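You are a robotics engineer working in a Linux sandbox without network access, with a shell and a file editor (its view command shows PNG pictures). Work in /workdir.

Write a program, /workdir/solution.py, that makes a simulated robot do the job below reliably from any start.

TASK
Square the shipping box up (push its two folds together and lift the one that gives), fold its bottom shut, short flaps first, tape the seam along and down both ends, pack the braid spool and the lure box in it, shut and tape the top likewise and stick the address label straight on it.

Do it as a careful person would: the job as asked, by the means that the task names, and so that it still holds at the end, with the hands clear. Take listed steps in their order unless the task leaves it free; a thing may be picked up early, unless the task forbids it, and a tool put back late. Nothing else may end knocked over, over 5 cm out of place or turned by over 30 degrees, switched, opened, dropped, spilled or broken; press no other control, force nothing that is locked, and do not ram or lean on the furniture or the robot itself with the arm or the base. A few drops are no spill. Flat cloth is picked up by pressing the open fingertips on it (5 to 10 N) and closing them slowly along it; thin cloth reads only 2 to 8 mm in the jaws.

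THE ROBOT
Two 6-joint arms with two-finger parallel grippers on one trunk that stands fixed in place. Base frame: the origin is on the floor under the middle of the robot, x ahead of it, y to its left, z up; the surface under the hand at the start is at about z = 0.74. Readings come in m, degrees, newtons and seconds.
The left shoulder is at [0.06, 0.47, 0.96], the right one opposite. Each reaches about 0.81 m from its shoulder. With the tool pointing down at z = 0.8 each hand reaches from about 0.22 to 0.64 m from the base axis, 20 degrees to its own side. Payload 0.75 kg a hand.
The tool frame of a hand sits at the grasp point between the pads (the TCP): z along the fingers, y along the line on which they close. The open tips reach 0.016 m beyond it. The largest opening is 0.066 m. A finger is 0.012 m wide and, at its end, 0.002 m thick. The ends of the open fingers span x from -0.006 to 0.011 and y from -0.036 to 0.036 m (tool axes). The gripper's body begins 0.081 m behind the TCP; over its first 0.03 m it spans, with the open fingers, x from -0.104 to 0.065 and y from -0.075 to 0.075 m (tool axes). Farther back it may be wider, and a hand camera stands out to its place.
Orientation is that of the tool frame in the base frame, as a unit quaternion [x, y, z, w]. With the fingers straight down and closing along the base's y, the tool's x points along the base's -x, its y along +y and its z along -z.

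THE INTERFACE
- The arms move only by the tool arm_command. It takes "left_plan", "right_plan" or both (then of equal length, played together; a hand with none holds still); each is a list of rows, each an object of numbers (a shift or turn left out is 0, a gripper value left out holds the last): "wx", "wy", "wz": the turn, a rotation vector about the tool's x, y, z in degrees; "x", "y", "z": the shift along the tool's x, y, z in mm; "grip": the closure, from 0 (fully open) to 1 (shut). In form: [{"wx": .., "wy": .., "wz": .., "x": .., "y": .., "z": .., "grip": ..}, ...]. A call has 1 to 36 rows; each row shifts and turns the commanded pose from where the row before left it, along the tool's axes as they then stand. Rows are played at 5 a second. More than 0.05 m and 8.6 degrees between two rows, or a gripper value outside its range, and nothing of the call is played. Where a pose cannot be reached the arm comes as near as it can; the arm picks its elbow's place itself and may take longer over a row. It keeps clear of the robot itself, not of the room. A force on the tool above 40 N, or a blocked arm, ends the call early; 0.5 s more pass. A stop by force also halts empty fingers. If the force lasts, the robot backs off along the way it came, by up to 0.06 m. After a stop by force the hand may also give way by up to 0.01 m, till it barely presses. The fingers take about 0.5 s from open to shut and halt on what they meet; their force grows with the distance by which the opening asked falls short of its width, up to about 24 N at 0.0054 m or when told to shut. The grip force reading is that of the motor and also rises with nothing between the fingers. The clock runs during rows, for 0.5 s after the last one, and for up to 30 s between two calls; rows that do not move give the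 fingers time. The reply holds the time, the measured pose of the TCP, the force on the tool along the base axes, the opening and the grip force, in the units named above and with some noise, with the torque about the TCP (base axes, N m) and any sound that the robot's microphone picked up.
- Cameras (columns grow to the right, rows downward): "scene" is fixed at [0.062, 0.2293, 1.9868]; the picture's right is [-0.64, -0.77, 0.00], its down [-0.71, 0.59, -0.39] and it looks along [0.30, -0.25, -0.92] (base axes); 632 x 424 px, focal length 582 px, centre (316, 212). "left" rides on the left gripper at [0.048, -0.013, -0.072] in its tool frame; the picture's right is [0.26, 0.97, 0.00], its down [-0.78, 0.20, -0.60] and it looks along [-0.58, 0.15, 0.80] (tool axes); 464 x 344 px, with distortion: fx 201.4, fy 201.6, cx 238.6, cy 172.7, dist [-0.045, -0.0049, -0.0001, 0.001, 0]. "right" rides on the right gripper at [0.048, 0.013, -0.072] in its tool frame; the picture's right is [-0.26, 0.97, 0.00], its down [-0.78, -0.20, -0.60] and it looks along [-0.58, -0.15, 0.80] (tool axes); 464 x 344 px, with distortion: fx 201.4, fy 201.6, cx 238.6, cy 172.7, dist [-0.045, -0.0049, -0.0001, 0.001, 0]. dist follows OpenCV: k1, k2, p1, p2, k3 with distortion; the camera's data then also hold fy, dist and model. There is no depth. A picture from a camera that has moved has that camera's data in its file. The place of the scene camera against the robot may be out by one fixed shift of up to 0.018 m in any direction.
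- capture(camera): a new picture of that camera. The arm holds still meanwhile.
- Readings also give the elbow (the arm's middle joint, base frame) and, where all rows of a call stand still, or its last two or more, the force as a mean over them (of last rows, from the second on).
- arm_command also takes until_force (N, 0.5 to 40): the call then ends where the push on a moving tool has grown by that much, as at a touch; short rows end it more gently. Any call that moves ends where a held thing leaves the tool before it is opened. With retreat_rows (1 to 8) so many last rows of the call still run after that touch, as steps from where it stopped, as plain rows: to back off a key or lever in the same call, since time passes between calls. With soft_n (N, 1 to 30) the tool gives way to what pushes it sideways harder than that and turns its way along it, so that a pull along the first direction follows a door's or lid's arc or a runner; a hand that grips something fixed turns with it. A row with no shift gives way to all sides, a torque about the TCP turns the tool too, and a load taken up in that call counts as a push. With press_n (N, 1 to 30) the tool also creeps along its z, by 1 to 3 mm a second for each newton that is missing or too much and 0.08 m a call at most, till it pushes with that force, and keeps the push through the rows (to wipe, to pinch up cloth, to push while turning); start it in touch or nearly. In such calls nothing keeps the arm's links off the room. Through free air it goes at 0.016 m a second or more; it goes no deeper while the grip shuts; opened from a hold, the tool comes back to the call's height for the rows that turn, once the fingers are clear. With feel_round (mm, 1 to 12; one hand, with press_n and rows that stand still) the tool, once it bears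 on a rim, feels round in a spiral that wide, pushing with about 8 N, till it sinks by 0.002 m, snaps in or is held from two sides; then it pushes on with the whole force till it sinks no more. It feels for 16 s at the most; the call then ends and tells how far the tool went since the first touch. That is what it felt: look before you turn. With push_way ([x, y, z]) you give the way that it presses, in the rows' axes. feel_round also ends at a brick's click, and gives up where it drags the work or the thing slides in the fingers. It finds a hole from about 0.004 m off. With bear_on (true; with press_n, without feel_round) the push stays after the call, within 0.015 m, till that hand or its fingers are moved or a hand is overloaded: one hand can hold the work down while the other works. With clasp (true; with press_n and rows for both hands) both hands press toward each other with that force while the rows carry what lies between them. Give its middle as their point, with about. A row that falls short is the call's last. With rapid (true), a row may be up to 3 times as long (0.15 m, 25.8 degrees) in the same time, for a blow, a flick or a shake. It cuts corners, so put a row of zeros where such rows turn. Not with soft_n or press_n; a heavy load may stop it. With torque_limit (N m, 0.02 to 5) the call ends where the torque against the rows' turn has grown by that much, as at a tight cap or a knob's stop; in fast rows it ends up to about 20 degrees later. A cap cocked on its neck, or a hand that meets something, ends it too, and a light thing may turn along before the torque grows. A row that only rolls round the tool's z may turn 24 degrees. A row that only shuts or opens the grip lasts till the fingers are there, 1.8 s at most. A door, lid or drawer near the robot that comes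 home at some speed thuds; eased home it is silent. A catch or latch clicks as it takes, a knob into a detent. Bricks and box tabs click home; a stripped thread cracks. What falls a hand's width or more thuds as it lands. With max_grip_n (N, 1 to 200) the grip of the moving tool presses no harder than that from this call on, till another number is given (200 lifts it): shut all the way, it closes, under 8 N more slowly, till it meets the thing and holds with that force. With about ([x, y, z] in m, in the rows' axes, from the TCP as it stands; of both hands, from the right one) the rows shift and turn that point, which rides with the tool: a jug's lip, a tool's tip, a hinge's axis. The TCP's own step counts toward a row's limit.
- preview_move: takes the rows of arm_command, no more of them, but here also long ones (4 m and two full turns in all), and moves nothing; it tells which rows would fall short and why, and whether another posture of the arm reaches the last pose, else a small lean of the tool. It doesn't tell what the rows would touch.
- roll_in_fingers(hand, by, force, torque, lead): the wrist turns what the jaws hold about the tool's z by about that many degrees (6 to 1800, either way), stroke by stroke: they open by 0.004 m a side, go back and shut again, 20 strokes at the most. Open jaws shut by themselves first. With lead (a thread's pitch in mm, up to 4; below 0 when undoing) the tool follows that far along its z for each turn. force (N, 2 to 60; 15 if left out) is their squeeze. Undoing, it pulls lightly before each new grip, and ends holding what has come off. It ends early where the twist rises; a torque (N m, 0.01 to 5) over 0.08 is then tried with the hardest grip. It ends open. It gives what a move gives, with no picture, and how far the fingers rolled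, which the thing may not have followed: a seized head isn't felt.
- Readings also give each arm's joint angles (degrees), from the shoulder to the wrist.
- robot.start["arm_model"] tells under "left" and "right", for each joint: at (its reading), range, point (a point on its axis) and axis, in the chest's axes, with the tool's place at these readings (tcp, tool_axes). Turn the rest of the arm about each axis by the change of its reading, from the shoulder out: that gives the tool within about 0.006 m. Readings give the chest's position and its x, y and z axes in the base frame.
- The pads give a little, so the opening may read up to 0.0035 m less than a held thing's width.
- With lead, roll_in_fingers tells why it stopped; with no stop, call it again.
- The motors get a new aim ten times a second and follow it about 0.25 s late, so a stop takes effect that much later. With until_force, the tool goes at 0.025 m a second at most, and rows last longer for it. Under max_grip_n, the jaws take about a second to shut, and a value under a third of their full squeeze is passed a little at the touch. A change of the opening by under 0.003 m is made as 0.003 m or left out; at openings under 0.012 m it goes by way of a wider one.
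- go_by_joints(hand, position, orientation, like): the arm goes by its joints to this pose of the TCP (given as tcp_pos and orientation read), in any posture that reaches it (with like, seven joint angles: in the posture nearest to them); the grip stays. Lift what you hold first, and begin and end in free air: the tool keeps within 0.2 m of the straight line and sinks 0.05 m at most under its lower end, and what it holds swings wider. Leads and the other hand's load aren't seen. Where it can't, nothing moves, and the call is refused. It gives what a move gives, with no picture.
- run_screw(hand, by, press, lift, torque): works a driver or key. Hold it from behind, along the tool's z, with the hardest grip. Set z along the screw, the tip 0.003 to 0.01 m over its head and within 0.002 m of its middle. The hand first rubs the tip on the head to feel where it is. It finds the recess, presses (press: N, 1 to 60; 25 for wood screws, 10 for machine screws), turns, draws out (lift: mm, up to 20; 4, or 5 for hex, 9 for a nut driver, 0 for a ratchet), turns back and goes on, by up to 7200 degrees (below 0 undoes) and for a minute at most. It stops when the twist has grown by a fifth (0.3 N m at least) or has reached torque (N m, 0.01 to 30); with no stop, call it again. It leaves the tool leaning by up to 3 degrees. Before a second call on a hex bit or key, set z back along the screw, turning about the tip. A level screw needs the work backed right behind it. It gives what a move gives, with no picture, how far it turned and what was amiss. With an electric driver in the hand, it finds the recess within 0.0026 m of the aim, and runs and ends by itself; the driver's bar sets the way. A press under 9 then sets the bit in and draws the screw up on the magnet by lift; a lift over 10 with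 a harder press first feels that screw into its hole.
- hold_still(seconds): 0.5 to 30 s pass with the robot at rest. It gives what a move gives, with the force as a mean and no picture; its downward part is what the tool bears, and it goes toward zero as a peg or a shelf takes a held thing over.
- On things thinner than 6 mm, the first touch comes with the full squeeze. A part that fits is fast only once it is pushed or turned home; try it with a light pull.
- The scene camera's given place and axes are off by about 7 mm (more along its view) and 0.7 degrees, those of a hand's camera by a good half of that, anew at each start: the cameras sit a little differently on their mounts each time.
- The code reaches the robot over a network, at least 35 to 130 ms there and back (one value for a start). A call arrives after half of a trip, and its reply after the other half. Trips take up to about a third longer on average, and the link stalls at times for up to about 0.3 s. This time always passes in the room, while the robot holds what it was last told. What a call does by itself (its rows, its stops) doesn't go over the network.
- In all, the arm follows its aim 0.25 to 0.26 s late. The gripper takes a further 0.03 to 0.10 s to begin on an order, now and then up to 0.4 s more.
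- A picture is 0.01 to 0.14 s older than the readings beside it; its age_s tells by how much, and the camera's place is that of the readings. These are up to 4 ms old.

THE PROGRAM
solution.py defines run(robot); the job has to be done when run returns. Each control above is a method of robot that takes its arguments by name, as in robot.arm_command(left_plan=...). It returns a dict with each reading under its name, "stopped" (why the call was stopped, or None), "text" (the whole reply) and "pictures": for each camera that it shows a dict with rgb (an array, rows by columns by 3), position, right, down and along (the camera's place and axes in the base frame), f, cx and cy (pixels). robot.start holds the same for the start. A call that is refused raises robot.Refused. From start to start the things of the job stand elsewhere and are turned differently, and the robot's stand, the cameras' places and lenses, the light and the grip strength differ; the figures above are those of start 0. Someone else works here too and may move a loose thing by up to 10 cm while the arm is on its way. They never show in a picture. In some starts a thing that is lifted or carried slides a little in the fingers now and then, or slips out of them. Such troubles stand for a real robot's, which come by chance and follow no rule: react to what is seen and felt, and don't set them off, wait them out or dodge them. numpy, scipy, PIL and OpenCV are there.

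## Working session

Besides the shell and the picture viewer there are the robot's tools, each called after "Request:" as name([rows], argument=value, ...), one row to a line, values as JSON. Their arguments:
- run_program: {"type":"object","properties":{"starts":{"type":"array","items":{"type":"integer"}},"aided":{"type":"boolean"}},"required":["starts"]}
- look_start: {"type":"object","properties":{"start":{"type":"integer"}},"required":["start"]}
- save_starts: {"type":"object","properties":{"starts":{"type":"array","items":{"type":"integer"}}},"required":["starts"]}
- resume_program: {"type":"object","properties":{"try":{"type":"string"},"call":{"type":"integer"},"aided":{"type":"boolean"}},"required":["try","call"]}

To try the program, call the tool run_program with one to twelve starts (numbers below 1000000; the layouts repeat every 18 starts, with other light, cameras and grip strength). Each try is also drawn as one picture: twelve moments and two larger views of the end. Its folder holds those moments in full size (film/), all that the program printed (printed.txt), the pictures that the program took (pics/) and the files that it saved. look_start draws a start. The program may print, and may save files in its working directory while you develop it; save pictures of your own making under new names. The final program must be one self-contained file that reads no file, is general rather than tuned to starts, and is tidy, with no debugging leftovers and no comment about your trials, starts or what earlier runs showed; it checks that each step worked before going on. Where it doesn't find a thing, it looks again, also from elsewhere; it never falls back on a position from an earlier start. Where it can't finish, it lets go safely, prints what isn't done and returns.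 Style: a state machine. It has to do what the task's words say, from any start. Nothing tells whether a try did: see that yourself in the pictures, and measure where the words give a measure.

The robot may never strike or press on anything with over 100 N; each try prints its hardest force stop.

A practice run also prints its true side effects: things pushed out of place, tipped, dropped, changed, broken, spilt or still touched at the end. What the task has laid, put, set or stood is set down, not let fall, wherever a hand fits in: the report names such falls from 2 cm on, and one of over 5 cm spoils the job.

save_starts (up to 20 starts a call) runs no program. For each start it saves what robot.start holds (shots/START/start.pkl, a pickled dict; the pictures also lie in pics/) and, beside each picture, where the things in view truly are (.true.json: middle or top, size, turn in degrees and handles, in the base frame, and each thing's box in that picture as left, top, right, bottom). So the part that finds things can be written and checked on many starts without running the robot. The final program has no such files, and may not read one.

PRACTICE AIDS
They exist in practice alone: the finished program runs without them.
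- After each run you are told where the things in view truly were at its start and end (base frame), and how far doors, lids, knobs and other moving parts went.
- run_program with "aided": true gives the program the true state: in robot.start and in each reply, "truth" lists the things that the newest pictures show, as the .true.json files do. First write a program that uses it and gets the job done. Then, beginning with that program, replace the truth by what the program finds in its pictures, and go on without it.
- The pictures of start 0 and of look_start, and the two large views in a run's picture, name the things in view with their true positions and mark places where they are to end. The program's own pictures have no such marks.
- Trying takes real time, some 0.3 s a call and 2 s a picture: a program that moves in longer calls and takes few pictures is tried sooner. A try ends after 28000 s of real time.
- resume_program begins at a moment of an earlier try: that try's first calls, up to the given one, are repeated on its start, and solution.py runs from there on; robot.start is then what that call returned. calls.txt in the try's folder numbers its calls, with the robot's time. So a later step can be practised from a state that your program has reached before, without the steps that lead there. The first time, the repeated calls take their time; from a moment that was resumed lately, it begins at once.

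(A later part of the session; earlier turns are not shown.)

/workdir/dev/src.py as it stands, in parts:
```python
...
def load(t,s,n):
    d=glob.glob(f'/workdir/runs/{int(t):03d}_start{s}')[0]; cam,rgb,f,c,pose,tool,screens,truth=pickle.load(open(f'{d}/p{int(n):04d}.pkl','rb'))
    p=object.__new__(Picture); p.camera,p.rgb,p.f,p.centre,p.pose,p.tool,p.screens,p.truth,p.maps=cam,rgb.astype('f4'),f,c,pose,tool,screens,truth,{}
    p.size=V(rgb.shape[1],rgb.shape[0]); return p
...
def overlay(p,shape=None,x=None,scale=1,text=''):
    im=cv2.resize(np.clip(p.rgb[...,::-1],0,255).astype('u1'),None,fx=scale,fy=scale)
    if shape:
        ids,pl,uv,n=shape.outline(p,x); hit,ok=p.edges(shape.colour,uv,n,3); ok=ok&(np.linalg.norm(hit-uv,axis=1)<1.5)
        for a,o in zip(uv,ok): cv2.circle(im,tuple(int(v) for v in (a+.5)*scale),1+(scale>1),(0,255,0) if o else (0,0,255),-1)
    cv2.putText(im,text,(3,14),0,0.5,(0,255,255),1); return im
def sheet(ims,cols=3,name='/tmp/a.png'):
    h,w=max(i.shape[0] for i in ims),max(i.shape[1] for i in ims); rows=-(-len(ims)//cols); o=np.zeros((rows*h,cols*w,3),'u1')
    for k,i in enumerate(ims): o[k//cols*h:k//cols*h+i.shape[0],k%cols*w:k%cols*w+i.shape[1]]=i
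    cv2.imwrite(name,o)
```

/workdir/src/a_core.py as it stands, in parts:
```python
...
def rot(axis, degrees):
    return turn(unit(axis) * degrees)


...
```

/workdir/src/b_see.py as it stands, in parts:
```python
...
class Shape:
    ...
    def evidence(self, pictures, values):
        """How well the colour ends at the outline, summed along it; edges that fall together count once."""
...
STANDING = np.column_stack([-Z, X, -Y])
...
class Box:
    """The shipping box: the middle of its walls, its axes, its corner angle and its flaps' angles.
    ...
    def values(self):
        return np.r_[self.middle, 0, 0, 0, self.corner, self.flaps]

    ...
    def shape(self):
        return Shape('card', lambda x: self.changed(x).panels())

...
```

```bash
cd /workdir; C=170 dev/R 120 72 333 450 | sed 's/||.*//; s/LIM. -*[0-9]*//' | grep -v "|r\|seen\|TAPE\|place_box" | awk '/thing/{printf "%s,%s,%s ",$2,$3,$5;next} /\|l/&&$5>830{next} {print}' | head -60
```

```text
== pick_item end 1
285,141,-87 514,138,-1 353,68,0 285,139,-87 #340 |l 288 116 815 e 2 0 0 L 235 163 757 y-84 t0 
#341 |l 286 116 813 e 0 1 -1
#342 |l 287 117 813 e 1 1 -1
#343 |l 289 109 790 e 3 -7 21 L 237 156 757 y-84 t0
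#344 |l 290 108 790 e 4 -8 21 L 238 155 757 y-84 t0
== pick_item end 1
228,159,-85 514,138,0 353,68,0 232,159,-85 #357 |l 238 135 813 e 0 -1 -1 
#358 |l 237 137 768 e -2 1 0
#359 |l 239 136 767 e 0 1 -1 w50.3 L 237 160 759 y-83 t3
#360 |l 237 136 768 e -2 0 -1 L 237 160 757 y-83 t0
== pick_item end 1
230,159,-82 514,139,-1 353,68,0 233,158,-83 #375 |l 240 136 814 e 0 0 0 
#376 |l 242 135 769 e 1 -1 0
#377 |l 242 134 769 e 2 -2 1 w51.9 L 239 160 758 y-82 t0
#378 |l 242 134 769 e 2 -2 1 L 239 160 757 y-82 t0
== pick_item end 1
234,160,-84 514,138,0 353,68,0 235,159,-83 #393 |l 244 137 814 e 0 0 0
#394 |l 243 137 768 e 0 0 0 
#395 |l 242 136 768 e -1 -1 -1 w52.3 L 239 160 758 y-81 t0
#396 |l 241 136 768 e -2 -1 -1 L 239 160 757 y-81 t0
== pick_item end 1
232,160,-81 514,138,0 352,68,0 236,160,-82 #409 |l 242 139 813 e -2 1 0 
#410 |l 245 136 813 e 1 -1 0 
#411 |l 243 138 813 e -1 0 0 
#412 |l 242 139 768 e -1 1 0
#413 |l 244 137 768 e 0 0 0 w49.1 L 240 159 760 y-80 t6
#414 |l 243 137 769 e 0 0 0 L 239 159 757 y-79 t0
== pick_item end 1
233,158,-79 514,139,-1 353,68,0 235,158,-80 #428 |l 242 136 813 e -3 0 -1 
#429 |l 246 134 815 e 2 -2 2 
#430 |l 245 136 814 e 0 0 1
#431 |l 247 137 770 e 3 1 1 
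#432 |l 247 137 769 e 2 1 0 w51.9 L 243 159 758 y-78 t0
#433 |l 247 137 769 e 2 1 0 L 243 159 757 y-78 t0
== pick_item end 1
238,159,-80 514,138,0 353,68,0 239,159,-79 #446 |l 249 138 814 e 1 0 1 
#447 |l 248 139 768 e -1 1 0 
#448 |l 247 138 768 e -1 1 -1 w49.9 L 243 159 759 y-77 t5
#449 |l 246 138 768 e -2 1 0 L 243 159 757 y-77 t0
== recover end 1
```

```bash
cd /workdir/dev; cat > /tmp/t.py <<'E'
import sys; sys.path.insert(0,'/workdir/dev')
from src import *
P=[load(120,68,n) for n in (149,150,151)]
b=Box((0.383,-0.110,0.876),rot(Z,-37)@STANDING,90,[-4,85,-1,85,0,0,0,0])
sh=b.shape()
for a in range(-30,91,10):
    x=b.values(); x[9]=a
    print(a,[round(float(sh.evidence([p],x)),1) for p in P],end=';')
x=b.values(); x2=x.copy(); x2[9]=85
sheet([overlay(p,sh,xx,0.78 if p.camera=='scene' else 1) for xx in (x,x2) for p in P])
E
python3 /tmp/t.py; grep -B3 -A12 "^#148" ../runs/120_start68/log.txt | cut -c1-200 | grep "fit\|seen\|||"
```

```text
-30 [5.5, 12.5, 28.2];-20 [5.9, 12.2, 33.4];-10 [6.7, 18.4, 35.1];0 [24.9, 22.2, 37.7];10 [31.9, 12.8, 38.2];20 [32.7, 13.1, 37.5];30 [32.2, 11.8, 37.1];40 [32.1, 12.2, 35.9];50 [33.7, 13.1, 36.8];60 [35.5, 11.3, 36.9];70 [35.7, 10.8, 36.8];80 [35.8, 10.9, 37.8];90 [35.7, 13.0, 38.1];#145 t319 |l 316 -49 897 e 16 -2 14 F 12 -20 5 w0.0 g17 |r 456 -162 895 e -14 18 12 F -12 2 8 w0.0 g17 || 385 -104 876 yaw -37 up -1.00 c90 [-1 144 -1 143 6 -1 -2 1]
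#146 t335 || 385 -104 876 yaw -37 up -1.00 c90 [-1 144 -1 143 6 -1 -3 1]
#147 t339 |l 310 -55 1040 e 1 0 -7 F 0 -0 -3 w0.0 g18 |r 460 -176 1054 e -1 -3 7 F -11 -5 -5 w0.0 g17 || 381 -109 876 yaw -37 up -1.00 c90 [-1 88 -1 87 1 -1 1 1]
      fit card share 0.62
      fit card share 0.59
      fit card share 0.64
      seen 383 -110 876 yaw -37 up -1.00 c90 [-4 98 90 85 0 0 0 0] ERR 2 0 0 [ 0.   0.  -0.5] c-0
#154 t360 |r 391 -204 941 e 1 -1 5 F 6 5 2 w33.0 g0 || 380 -135 877 yaw -47 up -1.00 c90 [-1 90 -1 87 1 -1 1 1]
```

View /tmp/a.png

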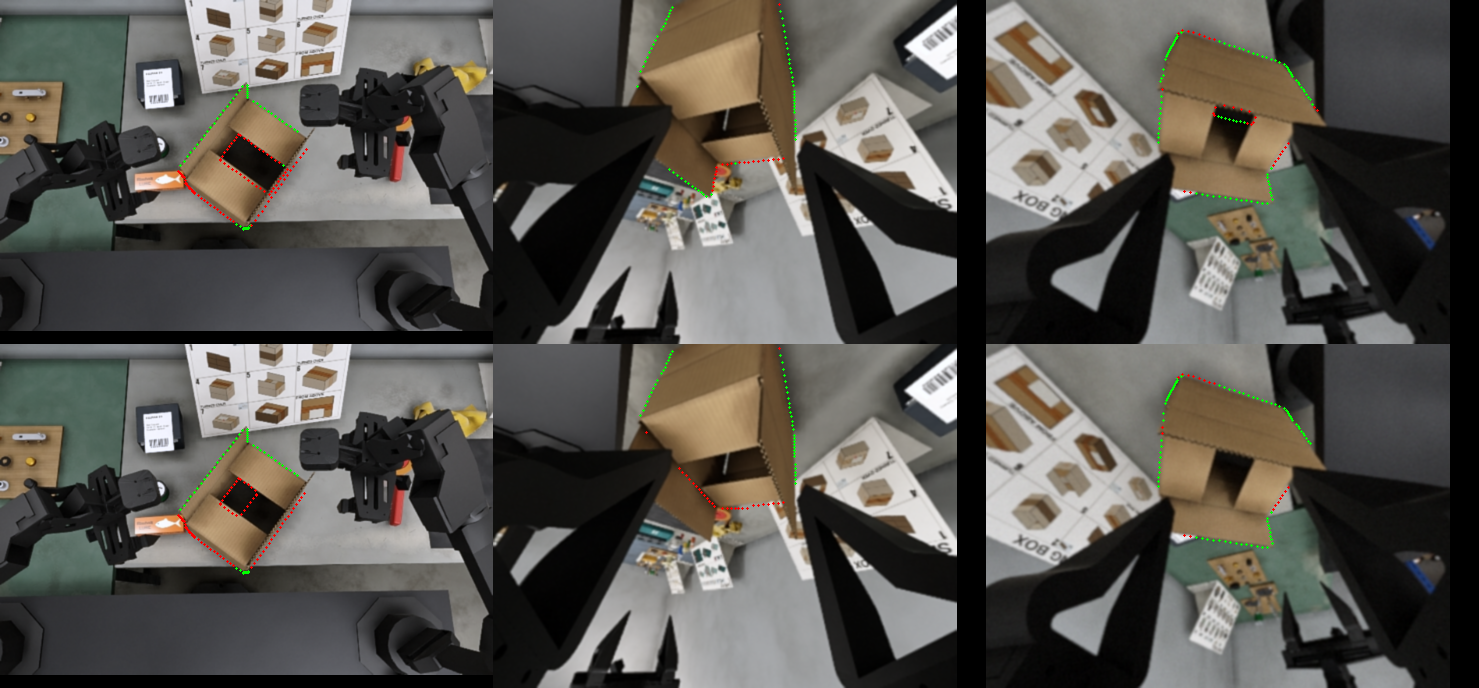

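```bash
cd /workdir && wc -l src/*.py && cp -r src src_120 && grep -n "def \|^class " src/d_job.py
```

```text
   442 src/a_core.py
   482 src/b_see.py
   243 src/c_poses.py
   994 src/d_job.py
  2161 total
35:def spread(place=0.0, height=0.0, yaw=0.0, tilt=0.0, corner=0.0, flaps=0.0):
39:def at_work(box):
44:class Job:
47:    def __init__(self, robot):
58:    def run(self):
66:    def step(self, state):
75:    def tries(self, state=None):
80:    def recover(self):
104:    def set_down(self):
114:    def give_up(self):
121:    def leave(self):
124:    def find_box(self):
148:    def see_box(self, cameras, *guesses, search=True, scan=(), **spreads):
171:    def take_past_box(self, *cameras):
178:    def confirmed(self, thing, pictures, pose):
183:    def gripped_as_seen(self, hand, thing, pose):
191:    def box_has_moved(self, *cameras):
195:    def overlook(self, middle):
201:    def inspect(self, scan=range(4)):
207:    def look_left(self):
213:    def look_right(self):
218:    def park(self, *hands):
223:    def survey(self):
247:    def place_blank(self):
257:        def holds(z):
273:    def push_folds(self):
277:        def hands(up):
292:    def squeeze(self, force, across):
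296:    def lift_fold(self):
303:        def push(corner, force, out=0.0):
330:    def check_open(self):
339:    def pinch_flap(self):
351:    def pinches_card(self, hand):
354:    def check_pinch(self, *hands):
358:    def lift_blank(self):
374:    def take_front_flap(self):
393:    def open_box(self):
409:    def pinch_along(self, boxes):
414:    def take_flaps(self, *hands):
427:    def release_flaps(self, *hands):
431:    def move_box(self, goal, *hands):
442:    def check_square(self):
452:    def shut_end(self):
457:    def fold_short_flaps(self):
476:    def fold_long_flaps(self):
516:    def hold_flaps(self):
522:    def check_flaps(self):
534:    def straddle_flaps(self, across):
543:    def fetch_gun(self):
579:    def right_gun(self):
599:    def holds_gun(self):
602:    def gun_pose(self, along, up, tilt, flex=0.0):
608:    def roll(self, along, up, tilt, push=(0, 0), flex=0.0, step=0.008):
619:    def see_roller(self, *cameras):
636:    def start_tape(self):
667:    def brace(self, force):
672:    def roll_on(self, along, tilt):
676:    def finish_tape(self):
704:    def roll_near_end(self, up, push):
715:    def return_gun(self):
743:    def check_gun(self):
750:    def check_tape(self):
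763:    def turn_over(self):
774:        def hands(key, gap=0.0, up=0.0):
797:    def place_box(self):
812:    def pick_item(self):
842:    def holds(self, item):
845:    def place_item(self):
848:        def over(z, leaning=25, across=-0.03):
873:    def put_item_back(self):
883:    def next_item(self):
890:    def look_inside(self):
903:    def pick_label(self):
911:        def pinch(x, z):
929:    def make_room(self):
940:    def lay_label(self):
946:        def over(along, up):
971:    def see_label(self):
980:    def press_label(self):
993:def run(robot):
```

```bash
cd /workdir && sed -n 1,520p src/d_job.py
```

```text
# ----------------------------------------------------------------------------------- the job

# The joint angles from which each hand's camera looks at the flat box for the calibration.
SURVEY = {'left': ((-61, -2, 123, -14, 19, 8), (-63, 18, 97, 18, 23, 107), (-82, 41, 57, 41, 61, 147),
                   (-37, 37, 58, -25, 66, 123), (-45, 39, 54, -35, 84, -4), (-31, 38, 67, -56, 75, -26),
                   (-44, 1, 127, -110, 19, -94), (-82, 39, 60, 30, 63, -91)),
          'right': ((67, -28, 148, -53, 51, -31), (57, -9, 125, -35, 44, -105), (77, 38, 63, -51, 105, -92),
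                    (83, 35, 64, -30, 89, 142), (17, 34, 69, 35, 91, 86), (-14, -26, 150, 66, 48, 133),
                    (37, -43, 149, 18, 36, 53), (9, -26, 147, 55, 54, -2))}
FLAT_Z, BOTTOM_UP_Z, TOP_UP_Z = 0.747, 0.876, 0.793
PACK_PLACE = V(0.36, -0.09, TOP_UP_Z)
LABEL_ASIDE = 0.041
MOST_VISITS = 7
OWN_FLAP = {'left': FRONT, 'right': BACK}

STEPS = ('square the box up', 'fold the bottom shut', 'tape the bottom', 'pack the box',
         'fold the top shut', 'tape the top', 'stick the label on')

# Where the job goes on once the hands are free again after trouble in a state, if not in that state itself.
AFTER_TROUBLE = {
    'place_blank': 'find_box', 'push_folds': 'check_open', 'lift_fold': 'check_open', 'check_open': 'find_box',
    'pinch_flap': 'check_open', 'lift_blank': 'find_box',
    'take_front_flap': 'find_box', 'open_box': 'find_box', 'check_square': 'find_box', 'turn_over': 'find_box',
    'place_box': 'find_box', 'place_item': 'place_box', 'fold_short_flaps': 'shut_end', 'fold_long_flaps': 'shut_end',
    'hold_flaps': 'check_tape', 'fetch_gun': 'return_gun', 'start_tape': 'return_gun', 'finish_tape': 'return_gun',
    'right_gun': 'fetch_gun', 'put_item_back': 'place_box', 'make_room': 'pick_label'}

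# An item is gripped `offset` from its middle, and set down `along` the box with the hand at a `tilt` to the far wall.
Item = namedtuple('Item', 'name thing width symmetry offset along tilt')
ITEMS = (Item('lure box', LURE, 0.045, 180, 0.03, 0.046, 8), Item('braid spool', SPOOL, 0.056, 15, 0.003, -0.014, 0))


def spread(place=0.0, height=0.0, yaw=0.0, tilt=0.0, corner=0.0, flaps=0.0):
    return np.r_[place, place, height, yaw, tilt, tilt, corner, np.broadcast_to(flaps, 4), np.zeros(4)]


def at_work(box):
    """The standing box at the place where its ends are shut."""
    return box.moved((0.39, -0.115, box.middle[2]), rot(Z, -35) @ STANDING)


class Job:
    """The state machine: each state does one step, checks it, and returns the next state."""

    def __init__(self, robot):
        self.body = Body(robot)
        self.eyes = Eyes(self.body)
        self.box, self.end = Box((0.42, -0.17, FLAT_Z), FLAT, 2), 0
        self.overbend = 144
        self.pictures = self.hanging = self.picked = None
        self.gun_home = self.upturned = self.held = self.seat = self.aside = self.level = None
        self.gun_astray, self.packed, self.slant = False, 0, 0.0
        self.bearing, self.way_back = (), []
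        self.state, self.failed, self.done, self.visits = 'survey', None, 0, {}

    def run(self):
        while self.state:
            key = self.state, self.end + self.packed
            self.visits[key] = self.visits.get(key, 0) + 1
            self.state = self.step(self.state) if self.visits[key] <= MOST_VISITS else self.give_up()
        undone = STEPS[self.done:] + ('put the tape gun back',) * self.gun_astray
        print('Not done: ' + ', '.join(undone) if undone else 'The box is packed, taped and labelled.')

    def step(self, state):
        try:
            return getattr(self, state)()
        except (Trouble, self.body.robot.Refused) as trouble:
            print(f'Trouble in {state}: {trouble}')
            if state != 'recover':
                self.failed = state
            return 'recover'

    def tries(self, state=None):
        return self.visits.get((state or self.state, self.end + self.packed), 0)

    # ---- getting out of trouble

    def recover(self):
        """Sets down and lets go what the hands bear, and takes them up into free air."""
        body = self.body
        with contextlib.suppress(Blocked):
            self.set_down()
        body.relax(*HANDS)
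        for hand in HANDS:
            astride = self.failed == 'pinch_flap' and hand == 'right'
            if astride or (self.pinches_card(hand) and self.failed != 'lay_label'):
                self.release_flaps(hand)
            elif hand in self.bearing:
                body.move(rows=8, grip={hand: 0}, max_grip_n=200, **{hand: backed(body.want(hand), 0.005)})
        self.bearing = ()
        low = [hand for hand in HANDS if steps_between(body.want(hand), PARK[hand], 0.05, 20) > 1]
        for back in (0.03, 0) if low else ():
            lift = np.clip(1.14 - min(body.want(hand)[0][2] for hand in low), 0, 0.12)
            clear = {hand: shifted(backed(body.want(hand), back), lift * Z) for hand in low}
            with contextlib.suppress(Blocked):
                body.move(0.015, **{hand: within_reach(hand, pose) for hand, pose in clear.items()})
                break
        for hand in HANDS:
            body.reset(hand)
        return AFTER_TROUBLE.get(self.failed, self.failed)

    def set_down(self):
        body = self.body
        way_back, self.way_back = self.way_back, []
        if way_back and self.pinches_card('right'):
            self.park('left')
            body.play(right=way_back)
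        while self.bearing and all(body.lag(hand)[2] < 0.007 and hand_points(body.want(hand))[:, 2].min() > 0.755
                                   for hand in self.bearing):
            body.shift(0.005, **dict.fromkeys(self.bearing, -0.01 * Z))

    def give_up(self):
        self.failed = None
        self.step('recover')
        if self.holds_gun():
            self.step('return_gun')
        self.step('leave')

    def leave(self):
        self.park(*HANDS)

    def find_box(self):
        """Seeks the box in each posture that it can have now, and goes on from the one that it has."""
        if self.done < 3:
            flat = Box((0.42, -0.16, FLAT_Z), FLAT, 2)
            guesses = {'place_blank': flat, 'check_open': flat.opened(40),
                       'check_square': Box((0.40, -0.11, BOTTOM_UP_Z), rot(Z, -15) @ STANDING)}
        else:
            guesses = {'place_box': Box(PACK_PLACE, STANDING, flaps=[0] * 4 + [90] * 4)}
        self.overlook(V(*self.box.middle[:2], BOTTOM_UP_Z) + rot(Z, 120 * self.tries()) @ (0.02 * X))
        pictures, found = self.eyes.take('scene', *HANDS), {}
        for state, guess in guesses.items():
            start, _ = guess.shape().search(pictures, guess.values(), 0.2, 55)
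            spreads = spread(0.02, yaw=5, corner=8 * (guess.corner > 2))
            x, share, _ = guess.shape().fit(pictures, start, spreads, (20, 12, 6, 3, 3))
            found[state] = share, guess.changed(x)
        state = max(found, key=lambda state: found[state][0])
        if found[state][0] < 0.45:
            return 'find_box'
        self.box = found[state][1]
        self.park(*HANDS)
        return state

    # ---- looking

    def see_box(self, cameras, *guesses, search=True, scan=(), **spreads):
        """Fits the box to new pictures; where it isn't as any guess has it, seeks it round the best one.
        The flaps named in `scan` are tried at all angles."""
        pictures, spreads = self.eyes.take(*cameras), spread(**spreads)
        fits = {guess: guess.shape().fit(pictures, guess.values(), spreads, (20, 12, 6, 3, 3))
                for guess in guesses or [self.box]}
        guess, (x, share, _) = max(fits.items(), key=lambda pair: pair[1][1])
        shape = guess.shape()
        if share < 0.7 and search:
            start, _ = shape.search(pictures, guess.values(), 0.13, 40)
            elsewhere = shape.fit(pictures, start, spreads)
            if elsewhere[1] > max(share + 0.08, 0.4):
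                x, share, _ = elsewhere
        for flap in scan:
            options = [x] + [np.where(np.arange(15) == 7 + flap, angle, x) for angle in range(-50, 91, 10)]
            x = max(options, key=lambda option: shape.evidence(pictures, option) + 3 * (option is x))
        if scan:
            x, share, _ = shape.fit(pictures, x, spreads, (8, 4, 3))
        if share < 0.4 and len(cameras) == 3:
            raise Trouble('the box is not seen')
        self.box, self.pictures = guess if share < 0.35 else guess.changed(x), pictures
        return self.box

    def take_past_box(self, *cameras):
        """Pictures of things that the box may hide in part."""
        pictures = self.eyes.take(*cameras)
        for picture in pictures:
            picture.screens = joined(picture.screens, self.box.panels())
        return pictures

    def confirmed(self, thing, pictures, pose):
        """The thing's pose in pictures from close by, or None if it is no longer where it was seen."""
        near, share = thing.refit(pictures, pose)
        return near if share * min(self.tries(), 2) > 0.45 and steps_between(pose, near, 0.016, 10) == 1 else None

    def gripped_as_seen(self, hand, thing, pose):
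        """Whether the thing between the fingers still lay at its pose when they shut."""
        pictures = self.eyes.take(hand)
        fits = {by: thing.fit(pictures, shifted(pose, by * pose[1][:, 0]), (0.02, 0.01, 0.003, 5, 3, 3),
                              (40, 24, 12, 6, 3, 3)) for by in (0, -0.05, 0.05)}
        (p, _), _ = fits[max(fits, key=lambda by: fits[by][1] - 1.6 * abs(by))]
        return abs((p - pose[0]) @ pictures[0].tool[1][:, 0]) < 0.01 + 0.002 * self.tries()

    def box_has_moved(self, *cameras):
        before = self.box
        return not self.see_box(['scene', *cameras], place=0.01, yaw=3).near(before, 0.012, 5)

    def overlook(self, middle):
        target = middle + 0.04 * Z
        left = look('left', target, facing(unit(V(-0.3, 1, 0)), 28), 0.36)
        right = look('right', target, facing(unit(V(-0.1, -1, 0)), 10), 0.38)
        self.body.swing(target[2] + 0.13, dict.fromkeys(HANDS, 0), left=within_reach('left', left), right=right)

    def inspect(self, scan=range(4)):
        """Looks at the standing box from three sides."""
        self.overlook(self.box.middle)
        flaps = [6 * (flap in scan) for flap in range(4)]
        return self.see_box(['scene', *HANDS], scan=scan, place=0.015, yaw=5, corner=4, flaps=flaps)

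    def look_left(self):
        """Pictures of the table's left part, from another place at each try."""
        target = (V(0.42, 0.16, 0.76), V(0.36, 0.26, 0.76), V(0.40, 0.06, 0.76))[(self.tries() - 1) % 3]
        self.body.swing(0.97, {'left': 0}, left=look('left', target, facing(unit(V(-0.5, 1, 0)), 8), 0.36, 18))
        return self.take_past_box('left', 'scene')

    def look_right(self):
        viewpoint = (V(0.5, -0.47, 1.03), V(0.47, -0.57, 1.03), V(0.47, -0.38, 1.03))[(self.tries() - 1) % 3]
        self.body.swing(0.95, {'right': 0}, right=(viewpoint, lean(-X, 8, rot(Z, -165) @ DOWN)))
        return self.take_past_box('right', 'scene')

    def park(self, *hands):
        self.body.swing(**{hand: PARK[hand] for hand in hands})

    # ---- squaring up

    def survey(self):
        body, eyes = self.body, self.eyes
        for hand in HANDS:
            body.reset(hand, PARK[hand])
        body.grip(left=0, right=0)
        pictures = eyes.take('scene')
        for hand in HANDS:
            for joints in SURVEY[hand]:
                body.swing(0.92, **{hand: fk(hand, joints)[:2]})
                pictures += eyes.take(hand)
            self.park(hand)
        pictures += eyes.take('scene')
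        shape, values = self.box.shape(), self.box.values()
        found = [shape.search([picture], values, 0.18, 35) for picture in (pictures[0], pictures[-1])]
        if min(contrast for _, contrast in found) < 0.4:
            found = [shape.search(pictures, values, 0.18, 35)] * 2
        first, last = (self.box.changed(x) for x, _ in found)
        if not first.near(last, 0.02, 8):
            return 'survey'
        self.box, share = eyes.calibrate(pictures, last)
        for hand in HANDS:
            body.reset(hand, PARK[hand])
        return 'place_blank' if share > 0.75 else 'survey'

    def place_blank(self):
        """Slides the flat box to where the hands have room at both its folds."""
        body = self.body
        solids = obstacles(self.look_left(), LURE, SPOOL, LABEL) + obstacles(self.look_right(), GUN)
        box = self.see_box(['scene', *HANDS], place=0.02, yaw=4)
        goal = push_place(box, joined(TRUNK, *solids), 0.008 + 0.004 * self.tries())
        if box.near(goal, 0.007, 3):
            return 'push_folds'
        aside = np.clip(-0.185 - min(box.middle[1], goal.middle[1]), 0, 0.06)

        def holds(z):
            return {hand: blank_hold(hand, box, aside, z) for hand in HANDS}
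        body.swing(0.85, dict.fromkeys(HANDS, 1), **holds(0.12))
        if self.box_has_moved(*HANDS):
            return 'place_blank'
        body.move(**holds(0.02))
        for hand in HANDS:
            body.press(hand, -5 * Z)
        body.move(0.004, **holds(0.005))
        way = box.way_to(goal, 0.006, 1.5) + [goal] * 3
        body.track(**{hand: [blank_hold(hand, on_way, aside, 0.005) for on_way in way] for hand in HANDS})
        body.relax(*HANDS)
        body.shift(0.015, **dict.fromkeys(HANDS, 0.1 * Z))
        box = self.see_box(['scene', *HANDS], goal, place=0.02, yaw=4)
        return 'push_folds' if box.near(goal, 0.012, 6) else 'place_blank'

    def push_folds(self):
        """Sets the fingertips down beside both folds, and pushes those together."""
        body = self.body

        def hands(up):
            return {hand: fold_push(hand, self.box, 0.006, up) for hand in HANDS}
        body.swing(self.box.middle[2] + 0.1, dict.fromkeys(HANDS, 0), **hands(0.11))
        if self.box_has_moved(*HANDS):
            return 'check_open'
        body.move(**hands(0.07))
        body.settle(*HANDS)
        for up in (0.05, 0.03, 0.012):
            body.move(0.008, **hands(up))
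            if max(np.linalg.norm(body.lag(hand)) for hand in HANDS) > 0.008:
                body.move(**hands(0.11))
                return 'check_open'
        body.move(0.003, **hands(-0.001))
        return 'lift_fold'

    def squeeze(self, force, across):
        self.body.press('left', -force * across)
        self.body.press('right', force * across)

    def lift_fold(self):
        """Lifts the right fold as it gives, while the left one slides toward it, till the box is square.
        Then it lets the box spring back as far as it will."""
        body, box = self.body, self.box
        up = 0 if box.corner > 2 else (0.0042, 0.005, 0.0034)[(self.tries() - 1) % 3] + body.lag('right')[2]
        reached, more = box.corner, 0.0

        def push(corner, force, out=0.0):
            """Gives how far the fingertips are apart, and how far the folds should be."""
            self.box = pushed_open(slid(box, reached), corner)
            apart = self.box.on_front(0, 0.12) - self.box.on_back(0, -0.12)
            self.squeeze(force, unit(apart))
            body.move(rows=8 if corner < 15 else 5, left=fold_push('left', self.box, out),
                      right=fold_push('right', self.box, out, up + 0.003 * sind(corner)))
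            tips = [p + R @ TIP_EDGE for p, R in map(body.pose, HANDS)]
            return np.linalg.norm([tips[0] - tips[1], apart], axis=1)
        push(reached, 0, 0.005)
        body.settle('right', within=0.0008)
        push(reached, 4)
        shut = push(reached, 9)
        follows = shut[0] > shut[1] - 0.02
        while follows and reached < 94:
            reached = min(reached + (4 if reached < 5 else 6), 94)
            gave, due = shut - push(reached, np.interp(reached, (30, 90), (10, 3)) + more)
            more = np.clip(more + 70 * (due - gave), -2, 2)
            follows = 0.5 * due - 0.0025 < gave < due + 0.03
        body.wait(5)
        rest = max(box.corner, reached - 45)
        for part in np.linspace(0, 1, 7)[1:]:
            push(reached + part * (rest - reached), 1.5 * (1 - part))
        push(max(box.corner, rest - 6), 0, 0.008)
        body.move(0.015, **{hand: shifted(backed(body.want(hand), 0.03), 0.06 * Z) for hand in HANDS})
        return 'check_open'

    def check_open(self):
        self.overlook(self.box.middle + 0.05 * Z)
        box = self.see_box(['scene', *HANDS], *map(self.box.opened, (2, 20, 35, 50)), place=0.015, yaw=4, corner=5)
        if box.corner < 7:
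            self.box = box.opened(2)
            return 'place_blank'
        room = clearance(hand_points(astride_flap(box)), TRUNK)
        return 'pinch_flap' if box.corner > 26 and room > 0.009 else 'push_folds'

    def pinch_flap(self):
        """Pinches the back flap, which now stands clear of the table."""
        body, astride = self.body, astride_flap(self.box)
        body.swing(0.93, right=backed(astride, 0.042))
        body.move(0.01, right=astride)
        body.move(rows=3, right=back_pinch(self.box, 35))
        body.grip(right=1)
        if self.pinches_card('right'):
            return 'lift_blank'
        self.release_flaps('right')
        return 'check_open'

    def pinches_card(self, hand):
        return 0.001 < self.body.opening(hand) < 0.0055

    def check_pinch(self, *hands):
        if not all(map(self.pinches_card, hands)):
            raise Trouble('a flap has slipped out of the fingers')

    def lift_blank(self):
        """Tips the box up on its far end and lets it hang from the right hand."""
        body, box = self.body, self.box
        body.swing(0.95, {'left': 0.1}, left=look('left', V(0.39, -0.04, 0.94), facing(Y, 20), 0.33))
        far, path = box.on_front(0.136, 0), []
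        for angle in range(5, 61, 5):
            tilted = box.moved(box.middle, box.axes @ rot(Y, angle))
            tilted.middle += far + angle * V(-0.0014, 0.0008, 0.0006) - tilted.on_front(0.136, 0)
            path.append(back_pinch(tilted, max(35 - angle, 0)))
        self.box = self.hanging = box.moved((0.40, -0.10, 0.925), STANDING, box.corner + 11)
        path += [back_pinch(on_way, 0) for on_way in tilted.way_to(self.hanging, 0.015, 4)]
        body.play(right=path)
        self.way_back = path[::-1]
        body.settle('right')
        return 'take_front_flap'

    def take_front_flap(self):
        """Pinches the front flap, leaning as far as keeps the two hands apart."""
        body = self.body
        body.wait(1)
        self.check_pinch('right')
        box = self.see_box(['scene', 'left'], self.hanging, search=False, place=0.01, height=0.01, yaw=4, tilt=6,
                           corner=5)
        viewpoint, pinch = body.want('left'), front_pinch(box, clear_splay(box))
        astride = front_pinch(box, 5)[0], pinch[1]
        body.swing(1.06, left=backed(astride, 0.055))
        body.move(0.01, left=astride)
        body.move(rows=4, grip={'left': 1}, left=pinch)
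        body.grip(left=1)
        if self.pinches_card('left'):
            return 'open_box'
        self.release_flaps('left')
        body.swing(1.06, {'left': 0.1}, left=viewpoint)
        return 'take_front_flap'

    def open_box(self):
        """Bends the corners past square, so that they stay square, and sets the box down."""
        box = self.box
        self.bearing, self.way_back = HANDS, []
        upright = box.moved((0.39, -0.12, 0.915), rot(Z, -20) @ STANDING, 90)
        bent = upright.moved(upright.middle, corner=self.overbend)
        self.pinch_along(box.way_to(upright, angle=2) + upright.way_to(bent, angle=2))
        self.body.wait(8)
        high, low = (upright.moved((0.39, -0.12, z), rot(Z, -6) @ STANDING) for z in (0.915, 0.89))
        down = at_work(upright.moved(BOTTOM_UP_Z * Z))
        self.pinch_along(bent.way_to(upright, angle=4) + upright.way_to(high) + high.way_to(low, 0.008)
                         + low.way_to(at_work(low)) + at_work(low).way_to(down, 0.004))
        self.release_flaps(*HANDS)
        self.box, self.bearing = down, ()
        return 'check_square'

    def pinch_along(self, boxes):
        self.check_pinch(*HANDS)
        self.body.play(left=[front_pinch(box, clear_splay(box)) for box in boxes],
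                       right=[back_pinch(box, 12) for box in boxes])

    def take_flaps(self, *hands):
        """Pinches the long flaps of the standing box, and tells whether the hands have them."""
        body = self.body
        pinches = {hand: flap_pinch(hand, self.box, -self.box.flaps[OWN_FLAP[hand]]) for hand in hands}
        body.swing(self.box.middle[2] + 0.16, dict.fromkeys(hands, 0.2),
                   **{hand: backed(pinches[hand], 0.055) for hand in hands})
        body.move(0.012, **pinches)
        body.grip(**dict.fromkeys(hands, 1))
        if all(map(self.pinches_card, hands)):
            return True
        self.release_flaps(*hands)
        return False

    def release_flaps(self, *hands):
        self.body.grip(**dict.fromkeys(hands, 0.4))
        self.body.move(0.02, **{hand: backed(self.body.want(hand), 0.055) for hand in hands})

    def move_box(self, goal, *hands):
        """Takes the open box by its long flaps to another place on the table."""
        box = self.box
        if self.take_flaps(*hands):
            up = [one.moved(one.middle + 0.004 * Z) for one in (box, goal)]
            way = box.way_to(up[0]) + up[0].way_to(up[1], 0.008) + up[1].way_to(goal)
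            self.body.play(**{hand: [flap_pinch(hand, on_way, -box.flaps[OWN_FLAP[hand]]) for on_way in way]
                              for hand in hands})
            self.release_flaps(*hands)
            self.box = goal

    def check_square(self):
        box = self.inspect([FRONT, BACK])
        if abs(box.corner - 90) < 8:
            self.done = 1
            return 'fold_short_flaps'
        self.overbend = 144 + 4 * self.tries() if box.corner < 90 else 44 - 4 * self.tries()
        return 'open_box' if self.take_flaps(*HANDS) else 'check_square'

    # ---- shutting an end

    def shut_end(self):
        box = self.inspect()
        short_folded = min(box.flaps[[FAR, NEAR]]) > 70 and box.near(at_work(box), 0.02, 7)
        return 'fold_long_flaps' if short_folded or box.flaps[FRONT] > 25 else 'fold_short_flaps'

    def fold_short_flaps(self):
        """Folds both short flaps in, past level, and holds them there till they have taken the bend."""
        body, box = self.body, self.box
        if not box.near(at_work(box), 0.02, 7):
            self.move_box(at_work(box), *HANDS)
            return 'shut_end'
        paths = {'left': short_sweep(box.rim(), -1), 'right': short_sweep(box.rim(), 1)}
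        body.swing(box.middle[2] + 0.16, dict.fromkeys(HANDS, 1),
                   **{hand: shifted(path[0], 0.06 * Z) for hand, path in paths.items()})
        if self.box_has_moved():
            return 'shut_end'
        body.move(0.015, **{hand: path[0] for hand, path in paths.items()})
        body.play(**paths)
        body.wait(15)
        body.play(**{hand: path[::-2][:12] + [shifted(path[10], 0.06 * Z)] for hand, path in paths.items()})
        self.box.flaps[[FAR, NEAR]] = 85
        box = self.inspect()
        return 'fold_long_flaps' if min(box.flaps[[FAR, NEAR]]) > 55 else 'fold_short_flaps'

    def fold_long_flaps(self):
        """Folds the front flap as the right hand holds the box, then the back one; the left hand keeps both down."""
        body, box = self.body, self.box
        rim, splay = box.rim(), -box.flaps[BACK]
        front = rim[1][:, 1]
        if splay < 12:
            body.swing(rim[0][2] + 0.11, {'right': 0.2}, right=back_brace(rim, 0.12, splay))
            body.move(0.008, right=back_brace(rim, 0.065, splay))
            body.move(0.012, grip={'right': 0.5}, right=back_brace(rim, -0.007))
        elif self.take_flaps('right'):
            body.move(0.004, right=flap_pinch('right', box, min(splay, 20)))
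        else:
            self.inspect()
            return 'fold_long_flaps'
        start = shifted(long_push(rim, 1, min(box.flaps[FRONT], 0) - 10), 0.015 * front)
        body.swing(rim[0][2] + 0.11, {'left': 1}, left=shifted(start, 0.05 * Z))
        body.move(0.015, left=start)
        body.move(0.01, left=long_push(rim, 1, 0))
        body.track(2, left=[long_push(rim, 1, fold) for fold in np.r_[np.linspace(5, 92, 18), 92, 92]])
        body.relax('left')
        body.move(rows=8, left=long_push(rim, 1, 90, -0.016))
        if splay < 12:
            body.move(0.015, right=back_brace(rim, 0.11))
        else:
            bend_upright = *range(16, -18, -4), *[-17] * 10, -12, -8, -4, 0
            body.play(right=[flap_pinch('right', box, angle) for angle in bend_upright])
            self.release_flaps('right')
        start = shifted(long_push(rim, -1, -10), -0.02 * front)
        body.move(right=shifted(start, 0.07 * Z), grip={'right': 1})
        body.move(0.02, right=start)
        body.track(right=[long_push(rim, -1, fold) for fold in np.linspace(-4, 93, 18)])
        body.relax('right')
        body.move(rows=5, right=long_push(rim, -1, 90, -0.004))
        body.shift(0.012, left=0.025 * front + 0.07 * Z)
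        self.straddle_flaps(0.02)
        body.shift(right=0.05 * (Z - front))
        body.swing(rim[0][2] + 0.06, {'right': 0}, right=PARK['right'])
        box.flaps[:4] = 90
        return 'check_flaps'

    def hold_flaps(self):
        self.park('right')
        self.straddle_flaps(0)
        self.box.flaps[:4] = 90
        return 'check_flaps'
```

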